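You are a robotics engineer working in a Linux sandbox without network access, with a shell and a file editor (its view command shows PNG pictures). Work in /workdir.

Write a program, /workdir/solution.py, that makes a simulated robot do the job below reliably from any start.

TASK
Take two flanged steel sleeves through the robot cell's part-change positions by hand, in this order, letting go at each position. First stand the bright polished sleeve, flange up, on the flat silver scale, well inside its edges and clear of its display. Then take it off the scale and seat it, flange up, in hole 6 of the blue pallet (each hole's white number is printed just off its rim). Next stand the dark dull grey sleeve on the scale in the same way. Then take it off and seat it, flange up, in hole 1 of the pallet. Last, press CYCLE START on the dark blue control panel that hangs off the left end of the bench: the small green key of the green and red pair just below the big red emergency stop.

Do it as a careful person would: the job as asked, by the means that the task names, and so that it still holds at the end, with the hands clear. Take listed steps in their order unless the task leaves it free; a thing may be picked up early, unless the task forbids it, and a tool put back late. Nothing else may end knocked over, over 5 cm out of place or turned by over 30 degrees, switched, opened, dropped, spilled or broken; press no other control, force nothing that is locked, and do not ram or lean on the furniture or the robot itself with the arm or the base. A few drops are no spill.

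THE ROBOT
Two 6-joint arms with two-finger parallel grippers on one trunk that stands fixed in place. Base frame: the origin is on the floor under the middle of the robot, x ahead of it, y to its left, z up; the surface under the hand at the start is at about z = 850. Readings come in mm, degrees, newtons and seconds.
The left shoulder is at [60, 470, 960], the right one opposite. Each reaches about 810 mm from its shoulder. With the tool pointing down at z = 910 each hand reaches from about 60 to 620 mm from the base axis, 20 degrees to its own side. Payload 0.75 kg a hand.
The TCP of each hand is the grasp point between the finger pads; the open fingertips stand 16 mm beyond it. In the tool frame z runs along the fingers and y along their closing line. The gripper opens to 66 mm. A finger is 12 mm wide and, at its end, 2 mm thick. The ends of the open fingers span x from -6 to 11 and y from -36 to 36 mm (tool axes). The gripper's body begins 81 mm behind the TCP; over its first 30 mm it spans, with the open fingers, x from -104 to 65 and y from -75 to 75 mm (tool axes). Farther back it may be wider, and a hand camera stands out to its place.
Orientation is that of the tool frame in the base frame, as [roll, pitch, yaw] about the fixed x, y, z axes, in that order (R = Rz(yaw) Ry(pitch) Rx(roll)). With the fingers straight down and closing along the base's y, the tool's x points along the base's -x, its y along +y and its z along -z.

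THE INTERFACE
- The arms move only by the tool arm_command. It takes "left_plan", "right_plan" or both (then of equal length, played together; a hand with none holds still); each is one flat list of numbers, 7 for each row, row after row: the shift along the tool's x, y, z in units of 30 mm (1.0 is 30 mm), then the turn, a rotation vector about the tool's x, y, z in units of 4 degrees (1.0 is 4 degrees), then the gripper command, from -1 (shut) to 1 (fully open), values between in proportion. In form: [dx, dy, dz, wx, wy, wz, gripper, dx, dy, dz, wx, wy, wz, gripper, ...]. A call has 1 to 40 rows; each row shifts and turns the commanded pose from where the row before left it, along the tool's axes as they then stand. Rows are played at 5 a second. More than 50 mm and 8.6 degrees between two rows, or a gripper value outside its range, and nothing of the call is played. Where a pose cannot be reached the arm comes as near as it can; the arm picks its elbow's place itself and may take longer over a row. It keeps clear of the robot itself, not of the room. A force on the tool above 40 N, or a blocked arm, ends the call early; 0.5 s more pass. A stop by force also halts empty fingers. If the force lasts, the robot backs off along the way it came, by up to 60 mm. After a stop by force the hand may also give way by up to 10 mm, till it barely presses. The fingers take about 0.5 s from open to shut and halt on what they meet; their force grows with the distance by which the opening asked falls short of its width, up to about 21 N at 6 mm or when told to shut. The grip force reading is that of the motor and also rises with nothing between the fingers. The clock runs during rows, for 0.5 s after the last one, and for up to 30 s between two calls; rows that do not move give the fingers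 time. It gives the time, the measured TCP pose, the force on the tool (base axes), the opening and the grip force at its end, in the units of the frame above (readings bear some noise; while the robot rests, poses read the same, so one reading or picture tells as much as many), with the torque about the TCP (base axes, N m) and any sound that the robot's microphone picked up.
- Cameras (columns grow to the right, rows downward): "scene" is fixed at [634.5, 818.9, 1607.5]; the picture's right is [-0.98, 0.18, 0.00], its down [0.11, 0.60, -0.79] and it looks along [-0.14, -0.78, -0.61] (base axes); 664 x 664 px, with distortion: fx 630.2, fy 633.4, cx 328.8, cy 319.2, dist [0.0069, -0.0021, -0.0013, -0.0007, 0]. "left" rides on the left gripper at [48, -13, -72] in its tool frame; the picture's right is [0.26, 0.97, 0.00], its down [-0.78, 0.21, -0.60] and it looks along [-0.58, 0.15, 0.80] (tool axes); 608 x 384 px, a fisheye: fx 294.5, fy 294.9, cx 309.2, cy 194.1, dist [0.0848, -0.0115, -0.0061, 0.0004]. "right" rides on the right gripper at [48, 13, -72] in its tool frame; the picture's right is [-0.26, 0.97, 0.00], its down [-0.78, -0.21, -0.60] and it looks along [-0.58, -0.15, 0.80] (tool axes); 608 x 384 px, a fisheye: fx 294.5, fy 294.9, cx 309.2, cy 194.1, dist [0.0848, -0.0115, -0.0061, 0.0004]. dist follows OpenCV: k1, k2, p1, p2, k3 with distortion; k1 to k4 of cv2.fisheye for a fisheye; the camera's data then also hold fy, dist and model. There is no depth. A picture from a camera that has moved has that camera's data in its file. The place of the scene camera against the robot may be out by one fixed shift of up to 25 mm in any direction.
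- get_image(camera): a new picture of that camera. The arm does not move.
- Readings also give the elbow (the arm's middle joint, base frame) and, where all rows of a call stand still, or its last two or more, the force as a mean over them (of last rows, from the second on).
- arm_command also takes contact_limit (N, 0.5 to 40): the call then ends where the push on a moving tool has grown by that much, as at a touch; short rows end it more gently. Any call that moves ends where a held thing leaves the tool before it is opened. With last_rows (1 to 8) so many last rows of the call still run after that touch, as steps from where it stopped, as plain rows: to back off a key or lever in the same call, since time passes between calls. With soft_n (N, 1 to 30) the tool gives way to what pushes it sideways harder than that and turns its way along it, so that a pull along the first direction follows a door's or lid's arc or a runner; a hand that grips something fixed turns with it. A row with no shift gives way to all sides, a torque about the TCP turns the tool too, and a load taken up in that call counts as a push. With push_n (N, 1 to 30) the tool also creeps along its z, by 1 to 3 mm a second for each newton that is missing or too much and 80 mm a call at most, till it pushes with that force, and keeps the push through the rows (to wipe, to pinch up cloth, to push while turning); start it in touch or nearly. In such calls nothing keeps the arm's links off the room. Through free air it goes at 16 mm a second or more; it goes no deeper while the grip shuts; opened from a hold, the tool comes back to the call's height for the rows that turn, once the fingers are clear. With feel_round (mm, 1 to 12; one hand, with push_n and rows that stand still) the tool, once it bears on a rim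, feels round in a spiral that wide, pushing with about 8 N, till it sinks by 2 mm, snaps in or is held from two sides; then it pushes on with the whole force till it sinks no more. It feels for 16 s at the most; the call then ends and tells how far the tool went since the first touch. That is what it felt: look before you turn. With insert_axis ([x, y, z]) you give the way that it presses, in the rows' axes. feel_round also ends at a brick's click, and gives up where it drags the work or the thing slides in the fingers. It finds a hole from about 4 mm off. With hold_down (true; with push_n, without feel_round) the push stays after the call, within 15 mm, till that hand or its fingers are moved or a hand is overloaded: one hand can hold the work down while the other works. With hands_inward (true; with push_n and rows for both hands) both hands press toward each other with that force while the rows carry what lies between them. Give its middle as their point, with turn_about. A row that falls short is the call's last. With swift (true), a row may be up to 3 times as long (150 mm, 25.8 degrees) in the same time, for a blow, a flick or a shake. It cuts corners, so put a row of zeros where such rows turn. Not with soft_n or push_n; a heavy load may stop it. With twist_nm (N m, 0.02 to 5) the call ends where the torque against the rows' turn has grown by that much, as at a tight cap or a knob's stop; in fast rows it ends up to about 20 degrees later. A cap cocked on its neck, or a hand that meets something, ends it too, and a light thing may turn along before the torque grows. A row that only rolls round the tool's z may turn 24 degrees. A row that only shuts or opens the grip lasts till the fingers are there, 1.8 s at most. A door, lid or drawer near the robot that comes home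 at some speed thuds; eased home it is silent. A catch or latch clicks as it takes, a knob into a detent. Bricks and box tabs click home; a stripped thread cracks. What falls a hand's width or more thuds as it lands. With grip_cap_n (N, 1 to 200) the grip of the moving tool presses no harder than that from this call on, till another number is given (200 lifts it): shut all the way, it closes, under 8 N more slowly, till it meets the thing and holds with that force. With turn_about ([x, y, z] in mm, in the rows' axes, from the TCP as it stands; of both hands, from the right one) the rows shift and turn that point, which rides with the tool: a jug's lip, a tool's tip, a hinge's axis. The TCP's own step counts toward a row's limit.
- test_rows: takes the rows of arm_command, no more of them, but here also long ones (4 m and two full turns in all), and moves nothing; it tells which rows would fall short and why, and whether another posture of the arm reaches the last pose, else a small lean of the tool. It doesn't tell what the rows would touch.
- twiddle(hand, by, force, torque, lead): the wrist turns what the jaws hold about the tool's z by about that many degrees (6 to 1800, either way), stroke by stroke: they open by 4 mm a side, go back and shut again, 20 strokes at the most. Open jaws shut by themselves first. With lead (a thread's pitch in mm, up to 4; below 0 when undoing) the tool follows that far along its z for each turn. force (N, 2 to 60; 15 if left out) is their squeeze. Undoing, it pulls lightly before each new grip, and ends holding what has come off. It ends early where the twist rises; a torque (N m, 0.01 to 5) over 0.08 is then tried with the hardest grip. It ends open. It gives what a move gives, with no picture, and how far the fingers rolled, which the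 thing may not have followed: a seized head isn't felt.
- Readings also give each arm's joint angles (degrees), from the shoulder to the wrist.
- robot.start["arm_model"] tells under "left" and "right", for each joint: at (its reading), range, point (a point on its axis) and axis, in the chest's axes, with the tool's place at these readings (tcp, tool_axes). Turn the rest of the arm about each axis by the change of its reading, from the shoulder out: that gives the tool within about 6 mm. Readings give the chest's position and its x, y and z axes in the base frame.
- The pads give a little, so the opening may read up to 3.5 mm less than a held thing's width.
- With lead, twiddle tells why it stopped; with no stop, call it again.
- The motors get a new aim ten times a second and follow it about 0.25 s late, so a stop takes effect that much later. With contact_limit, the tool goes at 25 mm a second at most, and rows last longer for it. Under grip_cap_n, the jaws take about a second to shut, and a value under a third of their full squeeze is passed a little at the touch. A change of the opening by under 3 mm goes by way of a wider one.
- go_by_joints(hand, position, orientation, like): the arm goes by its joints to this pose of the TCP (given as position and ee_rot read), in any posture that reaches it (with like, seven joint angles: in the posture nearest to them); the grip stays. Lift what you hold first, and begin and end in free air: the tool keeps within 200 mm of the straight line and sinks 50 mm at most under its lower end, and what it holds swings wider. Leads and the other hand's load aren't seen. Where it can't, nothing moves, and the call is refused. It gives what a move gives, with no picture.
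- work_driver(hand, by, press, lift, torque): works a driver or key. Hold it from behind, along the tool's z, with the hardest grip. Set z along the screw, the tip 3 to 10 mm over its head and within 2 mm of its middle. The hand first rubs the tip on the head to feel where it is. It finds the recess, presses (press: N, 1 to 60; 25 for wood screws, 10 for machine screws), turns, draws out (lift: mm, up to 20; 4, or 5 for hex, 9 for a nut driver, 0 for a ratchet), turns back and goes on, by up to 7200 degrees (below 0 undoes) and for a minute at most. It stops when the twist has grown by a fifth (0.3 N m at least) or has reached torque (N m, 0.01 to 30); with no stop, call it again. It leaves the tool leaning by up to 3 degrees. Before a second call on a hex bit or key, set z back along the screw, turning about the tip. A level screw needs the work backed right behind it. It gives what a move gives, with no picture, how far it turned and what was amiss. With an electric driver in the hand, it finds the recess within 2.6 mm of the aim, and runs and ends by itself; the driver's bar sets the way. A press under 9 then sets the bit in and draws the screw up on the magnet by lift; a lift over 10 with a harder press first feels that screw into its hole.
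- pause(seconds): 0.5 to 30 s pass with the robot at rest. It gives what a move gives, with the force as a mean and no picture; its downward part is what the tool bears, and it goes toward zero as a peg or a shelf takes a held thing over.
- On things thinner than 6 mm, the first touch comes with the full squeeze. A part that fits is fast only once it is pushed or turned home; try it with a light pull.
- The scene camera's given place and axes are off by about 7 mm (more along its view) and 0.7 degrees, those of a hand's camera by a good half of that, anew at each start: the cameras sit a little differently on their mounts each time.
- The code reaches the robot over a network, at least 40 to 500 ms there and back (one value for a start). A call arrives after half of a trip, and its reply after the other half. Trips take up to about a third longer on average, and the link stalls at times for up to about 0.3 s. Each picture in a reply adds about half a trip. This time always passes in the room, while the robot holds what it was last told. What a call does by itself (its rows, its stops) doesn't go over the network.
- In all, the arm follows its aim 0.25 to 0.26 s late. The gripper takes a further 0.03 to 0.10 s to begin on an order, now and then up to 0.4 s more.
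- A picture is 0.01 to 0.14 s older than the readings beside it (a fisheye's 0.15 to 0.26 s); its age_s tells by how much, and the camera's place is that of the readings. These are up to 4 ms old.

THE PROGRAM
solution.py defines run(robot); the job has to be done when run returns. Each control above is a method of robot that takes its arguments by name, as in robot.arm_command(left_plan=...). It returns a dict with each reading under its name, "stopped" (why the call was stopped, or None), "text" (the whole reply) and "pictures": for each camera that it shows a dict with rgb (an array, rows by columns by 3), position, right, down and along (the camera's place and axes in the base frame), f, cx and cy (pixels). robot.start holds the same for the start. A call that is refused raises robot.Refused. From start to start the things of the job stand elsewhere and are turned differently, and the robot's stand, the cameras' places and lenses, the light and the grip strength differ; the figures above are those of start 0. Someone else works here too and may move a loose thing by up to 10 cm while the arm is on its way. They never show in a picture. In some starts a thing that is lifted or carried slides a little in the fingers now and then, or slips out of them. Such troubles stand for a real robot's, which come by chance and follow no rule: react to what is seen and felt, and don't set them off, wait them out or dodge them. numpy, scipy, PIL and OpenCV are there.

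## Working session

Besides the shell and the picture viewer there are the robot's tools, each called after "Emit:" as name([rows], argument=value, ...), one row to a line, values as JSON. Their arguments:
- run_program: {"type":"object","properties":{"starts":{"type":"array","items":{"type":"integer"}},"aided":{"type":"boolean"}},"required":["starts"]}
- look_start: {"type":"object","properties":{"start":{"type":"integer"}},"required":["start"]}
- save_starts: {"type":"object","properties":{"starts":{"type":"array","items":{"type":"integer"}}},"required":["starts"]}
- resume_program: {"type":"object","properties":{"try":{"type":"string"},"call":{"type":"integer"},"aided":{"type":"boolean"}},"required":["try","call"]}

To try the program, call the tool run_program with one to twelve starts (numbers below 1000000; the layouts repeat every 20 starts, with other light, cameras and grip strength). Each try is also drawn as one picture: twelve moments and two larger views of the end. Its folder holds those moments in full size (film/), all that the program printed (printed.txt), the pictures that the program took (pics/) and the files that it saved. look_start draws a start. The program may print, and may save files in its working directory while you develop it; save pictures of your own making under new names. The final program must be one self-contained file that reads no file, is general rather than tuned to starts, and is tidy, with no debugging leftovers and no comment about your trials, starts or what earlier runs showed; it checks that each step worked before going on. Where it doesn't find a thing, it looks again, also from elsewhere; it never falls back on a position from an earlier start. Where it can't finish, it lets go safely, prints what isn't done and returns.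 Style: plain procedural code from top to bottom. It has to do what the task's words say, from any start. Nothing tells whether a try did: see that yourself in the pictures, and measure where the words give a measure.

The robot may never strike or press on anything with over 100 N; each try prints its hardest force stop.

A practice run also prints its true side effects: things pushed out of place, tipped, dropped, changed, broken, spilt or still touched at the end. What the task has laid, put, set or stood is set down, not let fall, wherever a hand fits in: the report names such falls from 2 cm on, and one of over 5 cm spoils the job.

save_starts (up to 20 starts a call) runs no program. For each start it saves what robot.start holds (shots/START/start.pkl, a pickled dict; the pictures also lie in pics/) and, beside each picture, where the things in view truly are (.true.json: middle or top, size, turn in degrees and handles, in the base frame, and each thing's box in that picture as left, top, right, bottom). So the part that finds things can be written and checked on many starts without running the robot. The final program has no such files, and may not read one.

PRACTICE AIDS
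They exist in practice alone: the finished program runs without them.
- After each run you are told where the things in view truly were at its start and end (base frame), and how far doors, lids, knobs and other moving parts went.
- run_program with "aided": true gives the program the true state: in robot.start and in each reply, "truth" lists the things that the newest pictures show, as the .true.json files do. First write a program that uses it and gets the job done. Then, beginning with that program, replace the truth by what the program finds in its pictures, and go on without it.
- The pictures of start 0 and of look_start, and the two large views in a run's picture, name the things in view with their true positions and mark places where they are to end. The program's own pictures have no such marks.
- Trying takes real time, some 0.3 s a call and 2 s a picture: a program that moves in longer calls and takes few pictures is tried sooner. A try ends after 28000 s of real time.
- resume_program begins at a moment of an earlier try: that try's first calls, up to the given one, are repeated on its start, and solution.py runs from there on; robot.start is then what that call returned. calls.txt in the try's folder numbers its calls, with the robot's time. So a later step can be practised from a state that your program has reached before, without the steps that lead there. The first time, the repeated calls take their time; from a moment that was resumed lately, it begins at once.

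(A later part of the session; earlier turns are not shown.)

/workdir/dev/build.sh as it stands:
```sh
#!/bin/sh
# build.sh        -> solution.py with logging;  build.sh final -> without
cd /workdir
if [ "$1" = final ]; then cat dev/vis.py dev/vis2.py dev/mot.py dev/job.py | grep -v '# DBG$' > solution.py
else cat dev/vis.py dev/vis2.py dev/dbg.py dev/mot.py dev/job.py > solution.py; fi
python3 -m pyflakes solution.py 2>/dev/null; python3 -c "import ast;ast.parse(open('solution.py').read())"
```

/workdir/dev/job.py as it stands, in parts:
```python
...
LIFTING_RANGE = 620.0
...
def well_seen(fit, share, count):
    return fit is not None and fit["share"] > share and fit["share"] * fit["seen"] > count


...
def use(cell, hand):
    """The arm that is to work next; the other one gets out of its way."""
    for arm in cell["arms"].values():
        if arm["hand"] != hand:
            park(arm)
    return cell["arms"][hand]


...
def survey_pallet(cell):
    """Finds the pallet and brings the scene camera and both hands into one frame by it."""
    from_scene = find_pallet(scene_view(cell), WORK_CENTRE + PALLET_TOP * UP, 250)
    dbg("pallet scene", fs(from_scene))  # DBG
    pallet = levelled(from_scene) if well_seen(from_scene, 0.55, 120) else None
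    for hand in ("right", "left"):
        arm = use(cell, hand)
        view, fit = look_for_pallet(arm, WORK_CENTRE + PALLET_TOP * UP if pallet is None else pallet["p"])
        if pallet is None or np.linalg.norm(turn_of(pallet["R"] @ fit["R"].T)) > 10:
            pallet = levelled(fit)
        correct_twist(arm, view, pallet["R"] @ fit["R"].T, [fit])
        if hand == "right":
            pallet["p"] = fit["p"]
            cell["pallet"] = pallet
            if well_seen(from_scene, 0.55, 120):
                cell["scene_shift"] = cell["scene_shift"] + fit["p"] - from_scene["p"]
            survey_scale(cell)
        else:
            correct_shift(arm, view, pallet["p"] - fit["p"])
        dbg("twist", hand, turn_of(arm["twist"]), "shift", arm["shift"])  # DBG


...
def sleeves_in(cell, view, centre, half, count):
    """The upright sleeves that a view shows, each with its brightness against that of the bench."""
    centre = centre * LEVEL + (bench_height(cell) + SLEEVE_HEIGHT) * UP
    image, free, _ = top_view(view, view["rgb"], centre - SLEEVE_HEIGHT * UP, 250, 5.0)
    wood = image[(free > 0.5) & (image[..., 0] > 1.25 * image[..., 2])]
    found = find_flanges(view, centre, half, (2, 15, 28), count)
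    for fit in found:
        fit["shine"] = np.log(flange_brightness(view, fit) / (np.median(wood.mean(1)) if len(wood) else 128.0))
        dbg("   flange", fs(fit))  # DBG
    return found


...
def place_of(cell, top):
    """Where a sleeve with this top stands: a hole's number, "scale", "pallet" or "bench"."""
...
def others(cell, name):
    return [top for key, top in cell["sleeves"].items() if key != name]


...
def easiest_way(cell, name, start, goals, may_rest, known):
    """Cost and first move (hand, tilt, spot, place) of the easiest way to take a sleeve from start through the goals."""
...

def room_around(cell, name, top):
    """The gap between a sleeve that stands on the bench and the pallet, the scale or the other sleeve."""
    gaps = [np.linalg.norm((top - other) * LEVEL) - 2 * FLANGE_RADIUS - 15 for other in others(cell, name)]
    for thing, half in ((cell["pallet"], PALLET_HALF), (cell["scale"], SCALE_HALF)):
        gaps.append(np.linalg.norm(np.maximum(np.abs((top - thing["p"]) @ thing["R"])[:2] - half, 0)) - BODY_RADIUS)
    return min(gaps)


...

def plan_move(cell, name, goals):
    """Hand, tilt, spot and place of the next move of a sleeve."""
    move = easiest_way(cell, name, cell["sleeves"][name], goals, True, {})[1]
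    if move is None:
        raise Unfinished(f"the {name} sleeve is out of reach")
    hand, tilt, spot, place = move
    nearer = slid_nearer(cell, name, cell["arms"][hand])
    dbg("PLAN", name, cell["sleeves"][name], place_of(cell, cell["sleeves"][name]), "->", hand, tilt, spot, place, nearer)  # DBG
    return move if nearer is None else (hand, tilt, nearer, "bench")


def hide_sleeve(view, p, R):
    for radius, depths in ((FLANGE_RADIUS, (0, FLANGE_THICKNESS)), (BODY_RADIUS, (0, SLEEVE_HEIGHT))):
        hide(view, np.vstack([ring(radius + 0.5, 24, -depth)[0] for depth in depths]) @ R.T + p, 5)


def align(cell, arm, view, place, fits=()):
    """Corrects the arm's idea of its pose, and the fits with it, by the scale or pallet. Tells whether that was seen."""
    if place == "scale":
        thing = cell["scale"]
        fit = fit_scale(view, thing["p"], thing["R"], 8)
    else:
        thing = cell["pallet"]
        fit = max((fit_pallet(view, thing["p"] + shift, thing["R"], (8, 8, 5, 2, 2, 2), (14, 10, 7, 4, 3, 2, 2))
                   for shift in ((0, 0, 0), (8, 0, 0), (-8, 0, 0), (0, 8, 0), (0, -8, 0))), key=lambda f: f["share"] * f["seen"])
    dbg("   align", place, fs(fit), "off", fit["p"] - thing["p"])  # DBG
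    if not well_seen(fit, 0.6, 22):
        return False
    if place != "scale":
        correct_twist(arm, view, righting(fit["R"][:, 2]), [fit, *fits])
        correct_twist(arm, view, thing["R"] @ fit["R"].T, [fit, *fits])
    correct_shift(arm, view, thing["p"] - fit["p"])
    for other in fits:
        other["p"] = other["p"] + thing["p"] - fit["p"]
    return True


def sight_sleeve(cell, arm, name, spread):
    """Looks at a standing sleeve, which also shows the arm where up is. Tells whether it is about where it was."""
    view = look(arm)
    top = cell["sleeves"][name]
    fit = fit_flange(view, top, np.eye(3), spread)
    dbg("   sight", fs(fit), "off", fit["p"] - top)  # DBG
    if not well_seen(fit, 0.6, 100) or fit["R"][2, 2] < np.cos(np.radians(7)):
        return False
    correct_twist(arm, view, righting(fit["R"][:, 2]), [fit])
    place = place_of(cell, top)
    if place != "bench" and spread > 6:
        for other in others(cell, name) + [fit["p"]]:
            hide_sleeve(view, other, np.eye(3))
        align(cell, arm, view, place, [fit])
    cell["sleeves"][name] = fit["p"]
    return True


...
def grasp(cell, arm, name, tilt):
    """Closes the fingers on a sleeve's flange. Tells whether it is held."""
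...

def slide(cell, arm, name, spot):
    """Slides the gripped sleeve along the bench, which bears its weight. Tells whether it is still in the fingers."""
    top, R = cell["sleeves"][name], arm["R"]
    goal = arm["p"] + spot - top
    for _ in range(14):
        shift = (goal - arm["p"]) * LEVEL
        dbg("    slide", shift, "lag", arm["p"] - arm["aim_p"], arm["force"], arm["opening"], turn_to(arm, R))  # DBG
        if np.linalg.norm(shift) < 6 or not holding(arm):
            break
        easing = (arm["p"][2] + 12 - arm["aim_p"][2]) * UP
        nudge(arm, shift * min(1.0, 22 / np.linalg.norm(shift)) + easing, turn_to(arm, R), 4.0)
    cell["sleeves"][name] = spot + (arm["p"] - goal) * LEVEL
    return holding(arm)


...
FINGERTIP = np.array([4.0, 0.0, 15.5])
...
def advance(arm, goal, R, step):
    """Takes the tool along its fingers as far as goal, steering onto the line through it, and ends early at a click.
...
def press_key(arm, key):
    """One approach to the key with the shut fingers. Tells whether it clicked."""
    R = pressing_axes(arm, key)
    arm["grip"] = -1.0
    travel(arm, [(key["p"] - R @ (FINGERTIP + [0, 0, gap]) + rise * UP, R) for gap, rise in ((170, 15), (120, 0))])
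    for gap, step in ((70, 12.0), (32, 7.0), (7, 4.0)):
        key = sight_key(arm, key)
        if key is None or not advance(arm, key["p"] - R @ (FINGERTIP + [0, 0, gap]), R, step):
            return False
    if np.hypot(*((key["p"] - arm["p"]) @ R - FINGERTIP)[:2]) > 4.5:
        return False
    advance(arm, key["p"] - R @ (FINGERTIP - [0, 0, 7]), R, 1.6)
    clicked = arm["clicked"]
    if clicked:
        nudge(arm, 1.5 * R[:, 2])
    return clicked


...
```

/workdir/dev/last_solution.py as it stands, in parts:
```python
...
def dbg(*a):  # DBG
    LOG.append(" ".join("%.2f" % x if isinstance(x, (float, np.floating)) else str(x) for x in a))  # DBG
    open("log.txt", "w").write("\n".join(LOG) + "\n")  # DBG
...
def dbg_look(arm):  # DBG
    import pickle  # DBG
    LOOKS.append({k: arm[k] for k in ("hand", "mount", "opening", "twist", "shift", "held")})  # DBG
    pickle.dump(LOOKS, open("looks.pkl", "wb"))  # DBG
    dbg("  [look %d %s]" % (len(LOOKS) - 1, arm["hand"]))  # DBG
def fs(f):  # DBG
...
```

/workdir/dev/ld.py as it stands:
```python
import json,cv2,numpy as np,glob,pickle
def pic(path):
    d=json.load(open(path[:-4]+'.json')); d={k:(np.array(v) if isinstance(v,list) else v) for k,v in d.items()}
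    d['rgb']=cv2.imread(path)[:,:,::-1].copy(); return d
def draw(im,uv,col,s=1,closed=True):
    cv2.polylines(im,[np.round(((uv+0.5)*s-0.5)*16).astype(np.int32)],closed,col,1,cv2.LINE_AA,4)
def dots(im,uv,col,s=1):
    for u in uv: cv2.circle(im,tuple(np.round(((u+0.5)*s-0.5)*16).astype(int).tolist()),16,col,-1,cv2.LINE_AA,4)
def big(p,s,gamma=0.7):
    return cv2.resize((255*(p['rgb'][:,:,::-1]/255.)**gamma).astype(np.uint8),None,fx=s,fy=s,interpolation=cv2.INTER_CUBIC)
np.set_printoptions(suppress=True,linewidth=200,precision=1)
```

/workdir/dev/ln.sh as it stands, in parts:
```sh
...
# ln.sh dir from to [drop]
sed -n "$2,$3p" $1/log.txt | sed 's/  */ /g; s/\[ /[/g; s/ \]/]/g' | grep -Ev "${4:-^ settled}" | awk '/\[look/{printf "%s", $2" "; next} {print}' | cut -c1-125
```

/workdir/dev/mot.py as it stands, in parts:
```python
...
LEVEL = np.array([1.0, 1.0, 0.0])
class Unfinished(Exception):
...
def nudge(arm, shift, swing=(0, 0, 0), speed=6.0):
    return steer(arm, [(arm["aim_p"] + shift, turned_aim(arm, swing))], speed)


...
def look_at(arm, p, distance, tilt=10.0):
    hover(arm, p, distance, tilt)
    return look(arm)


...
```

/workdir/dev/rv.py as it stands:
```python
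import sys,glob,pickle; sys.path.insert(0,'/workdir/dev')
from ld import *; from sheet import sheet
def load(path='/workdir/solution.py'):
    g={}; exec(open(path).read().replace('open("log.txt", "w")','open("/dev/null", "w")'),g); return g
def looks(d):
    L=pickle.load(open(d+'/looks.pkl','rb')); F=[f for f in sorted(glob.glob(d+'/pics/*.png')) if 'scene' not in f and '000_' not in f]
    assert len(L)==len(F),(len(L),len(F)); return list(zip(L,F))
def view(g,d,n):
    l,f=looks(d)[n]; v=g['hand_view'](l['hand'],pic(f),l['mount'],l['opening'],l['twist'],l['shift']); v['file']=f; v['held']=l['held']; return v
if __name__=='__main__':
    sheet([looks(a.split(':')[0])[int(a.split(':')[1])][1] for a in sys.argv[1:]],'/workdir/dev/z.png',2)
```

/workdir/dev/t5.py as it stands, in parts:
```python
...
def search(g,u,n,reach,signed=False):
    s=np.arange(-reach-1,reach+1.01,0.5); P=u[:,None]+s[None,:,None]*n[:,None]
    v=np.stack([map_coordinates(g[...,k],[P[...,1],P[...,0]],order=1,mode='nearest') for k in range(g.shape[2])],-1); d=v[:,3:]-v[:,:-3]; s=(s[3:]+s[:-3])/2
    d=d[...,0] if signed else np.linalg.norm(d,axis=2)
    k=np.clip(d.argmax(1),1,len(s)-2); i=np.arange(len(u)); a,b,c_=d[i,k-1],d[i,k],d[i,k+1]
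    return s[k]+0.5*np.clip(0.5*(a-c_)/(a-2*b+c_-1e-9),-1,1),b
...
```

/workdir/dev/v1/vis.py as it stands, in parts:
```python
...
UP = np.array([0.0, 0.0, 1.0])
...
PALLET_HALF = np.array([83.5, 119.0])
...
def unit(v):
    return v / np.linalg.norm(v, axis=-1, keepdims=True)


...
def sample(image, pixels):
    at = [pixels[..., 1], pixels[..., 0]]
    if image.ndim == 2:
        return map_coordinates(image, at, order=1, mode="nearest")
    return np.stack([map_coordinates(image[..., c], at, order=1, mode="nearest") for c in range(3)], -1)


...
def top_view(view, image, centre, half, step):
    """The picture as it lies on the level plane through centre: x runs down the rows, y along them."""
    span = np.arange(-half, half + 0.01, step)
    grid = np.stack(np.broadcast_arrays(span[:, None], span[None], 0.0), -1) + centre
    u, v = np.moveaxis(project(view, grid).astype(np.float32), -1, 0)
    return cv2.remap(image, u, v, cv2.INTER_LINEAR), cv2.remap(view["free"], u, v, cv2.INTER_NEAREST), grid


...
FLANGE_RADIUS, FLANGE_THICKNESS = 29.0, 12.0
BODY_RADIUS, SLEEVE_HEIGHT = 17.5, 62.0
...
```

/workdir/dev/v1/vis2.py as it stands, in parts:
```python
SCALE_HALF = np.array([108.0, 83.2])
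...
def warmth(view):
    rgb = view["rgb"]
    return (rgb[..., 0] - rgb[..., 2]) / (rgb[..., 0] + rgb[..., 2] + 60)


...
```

View /workdir/dev/z.png

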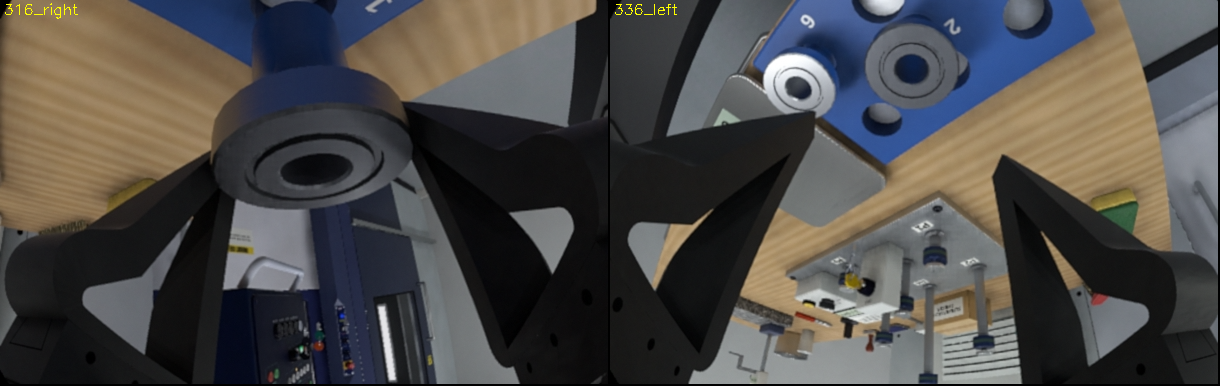

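```bash
cd /workdir && python3 - <<'E'
import re
s=open('dev/job.py').read()
a=s.index('def room_around'); b=s.index('def hide_sleeve')
new='''def plan_move(cell, name, goals):
    """Hand, tilt, spot and place of the next move of a sleeve."""
    move = easiest_way(cell, name, cell["sleeves"][name], goals, True, {})[1]
    if move is None:
        raise Unfinished(f"the {name} sleeve is out of reach")
    dbg("PLAN", name, cell["sleeves"][name], place_of(cell, cell["sleeves"][name]), "->", *move, None)  # DBG
    return move


'''
s=s[:a]+new+s[b:]
a=s.index('def slide(cell')
new='''def room_on_bench(view, foot, half, step):
    """How far each point of a grid round foot lies from the bench's edges and from the things on it."""
    image, free, grid = top_view(view, warmth(view), foot, half, step)
    wood = (free > 0.5) & (image > 0.55 * np.percentile(image[free > 0.5], 80))
    wood = cv2.medianBlur(wood.astype(np.uint8), 5)
    bench = np.zeros_like(wood)
    if wood.any():
        cv2.fillConvexPoly(bench, cv2.convexHull(cv2.findNonZero(wood)), 1)
    bare = cv2.medianBlur(bench & (wood | (free < 0.5)), 5)
    return step * cv2.distanceTransform(bare, cv2.DIST_L2, 5), grid


def slid_nearer(cell, arm, name):
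    """Where a sleeve that is too far out for lifting can be slid to over bare bench, or None."""
    top, half, step = cell["sleeves"][name], 210.0, 3.0
    inward = (arm["shoulder"] - top) * LEVEL
    if place_of(cell, top) != "bench" or np.linalg.norm(inward) < LIFTING_RANGE:
        return None
    view = look_at(arm, top + 45 * unit(inward), 170)
    hide_sleeve(view, top, np.eye(3))
    room, grid = room_on_bench(view, top - SLEEVE_HEIGHT * UP, half, step)
    shifts = (grid[::2, ::2].reshape(-1, 3) - top) * LEVEL
    shifts = shifts[np.linalg.norm(shifts, axis=1) < 130]
    ways = shifts[:, None] * np.linspace(0, 1, 25)[:, None]
    gaps = [sample(room, (ways[..., 1::-1] + half) / step) - BODY_RADIUS]
    gaps += [np.linalg.norm((top + ways - other) * LEVEL, axis=2) - 2 * FLANGE_RADIUS - 15 for other in others(cell, name)]
    gaps = np.min(gaps, 0)
    clear = (gaps[:, -1] > 18) & (gaps.min(1) > np.minimum(gaps[:, 0] - 3, 18))
    gain = np.linalg.norm(inward) - np.maximum(np.linalg.norm(inward - shifts, axis=1), LIFTING_RANGE - 30)
    best = np.where(clear, gain - 0.25 * np.linalg.norm(shifts, axis=1), -np.inf).argmax()
    dbg("EVENT slide", shifts[best], gain[best], clear[best], gaps[best, 0])  # DBG
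    return top + shifts[best] if clear[best] and gain[best] > 15 else None


'''
s=s[:a]+new+s[a:]
s=s.replace('''    arm = use(cell, hand)
    if not grasp(cell, arm, name, tilt):''','''    arm = use(cell, hand)
    nearer = slid_nearer(cell, arm, name)
    if nearer is not None:
        spot, place = nearer, "bench"
    if not grasp(cell, arm, name, tilt):''')
s=s.replace("if not well_seen(fit, 0.6, 100) or fit","if not well_seen(fit, 0.48, 90) or fit")
s=s.replace("if not well_seen(fit, 0.6, 22):","if not well_seen(fit, 0.6, 17):")
s=s.replace('''    advance(arm, key["p"] - R @ (FINGERTIP - [0, 0, 7]), R, 1.6)
    clicked = arm["clicked"]
    if clicked:
        nudge(arm, 1.5 * R[:, 2])
    return clicked
''','''    advance(arm, key["p"] - R @ (FINGERTIP - [0, 0, 7]), R, 1.6)
    return arm["clicked"]
''')
open('dev/job.py','w').write(s)
E
sh dev/build.sh
cat > dev/t20.py <<'E'
import sys,re; sys.path.insert(0,'/workdir/dev')
from rv import *
import numpy as np, cv2
g=load(); tiles=[]
for d in sorted(glob.glob('/workdir/runs/01[357]_start*')):
    L=open(d+'/log.txt').read().splitlines(); n=None; best=None
    for l in L:
        m=re.search(r'\[look (\d+)',l)
        if m: n=int(m[1])
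        if l.startswith('PLAN'): break
        if l.startswith('   flange') and n is not None and looks(d)[n][0]['hand']=='left':
            p=np.array([float(x) for x in re.search(r'\[(.*?)\]',l)[1].split()])
            if 'pallet' not in L[L.index(l)-1] and (best is None or p[0]>best[1][0]) and any('[look %d'%n in x for x in L[max(0,L.index(l)-2):L.index(l)]): best=(n,p)
    if best is None: continue
    v=view(g,d,best[0]); top=best[1]; g['hide_sleeve'](v,top,np.eye(3))
    room,grid=g['room_on_bench'](v,top-[0,0,62],210.,3.)
    im=g['top_view'](v,v['rgb'],top-[0,0,62],210.,3.)[0].astype(np.uint8)
    im=cv2.resize(im,None,fx=2,fy=2); r=cv2.resize(room,None,fx=2,fy=2)
    for lev,c in ((1,(255,0,0)),(35.5,(0,255,0))):
        cv2.drawContours(im,cv2.findContours((r>lev).astype(np.uint8),cv2.RETR_LIST,cv2.CHAIN_APPROX_NONE)[0],-1,c,1)
    cv2.putText(im,d[-2:],(3,14),0,0.5,(255,255,0)); tiles.append(im)
while len(tiles)%5: tiles.append(tiles[0]*0)
cv2.imwrite('/workdir/dev/z.png',np.vstack([np.hstack(tiles[i:i+5]) for i in range(0,len(tiles),5)])[...,::-1])
E
python3 dev/t20.py
```

```text
(no output)
```

View /workdir/dev/z.png

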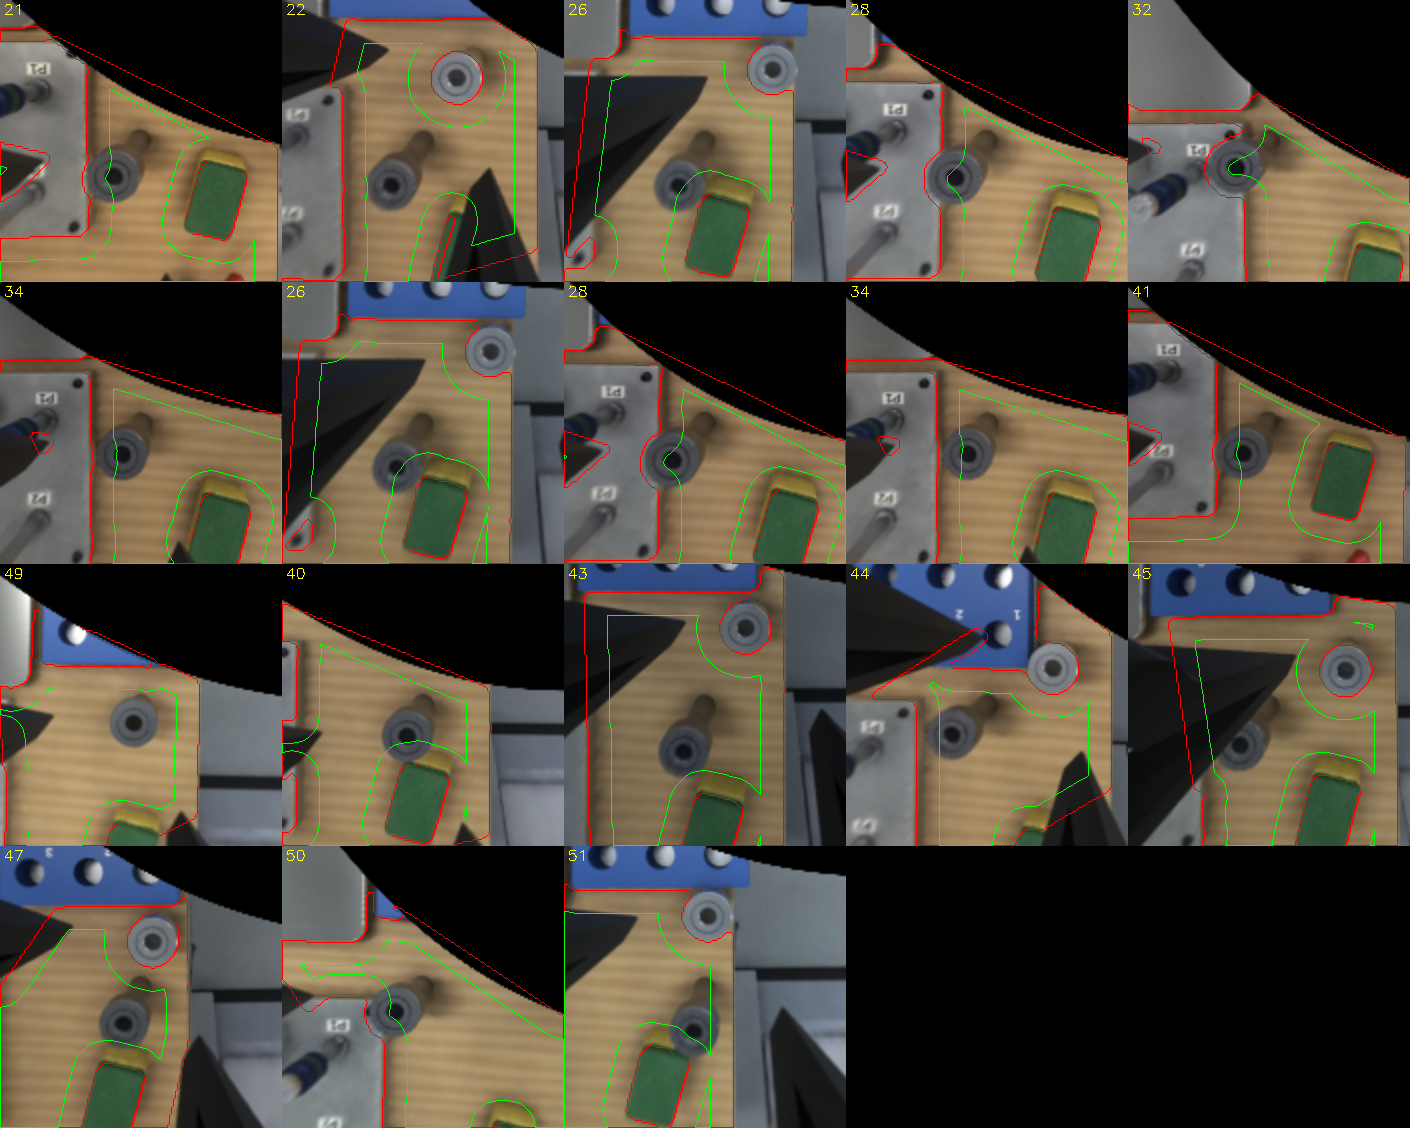

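```bash
cd /workdir && python3 - <<'E'
s=open('dev/job.py').read()
s=s.replace("top + 45 * unit(inward), 170","top + 70 * unit(inward), 170")
s=s.replace('''    gaps = np.min(gaps, 0)
''','''    for thing, size in ((cell["pallet"], PALLET_HALF), (cell["scale"], SCALE_HALF)):
        outside = np.maximum(np.abs((top + ways - thing["p"]) @ thing["R"])[..., :2] - size, 0)
        gaps.append(np.linalg.norm(outside, axis=2) - BODY_RADIUS)
    gaps = np.min(gaps, 0)
''')
open('dev/job.py','w').write(s)
E
sh dev/build.sh
```

```text
(no output)
```

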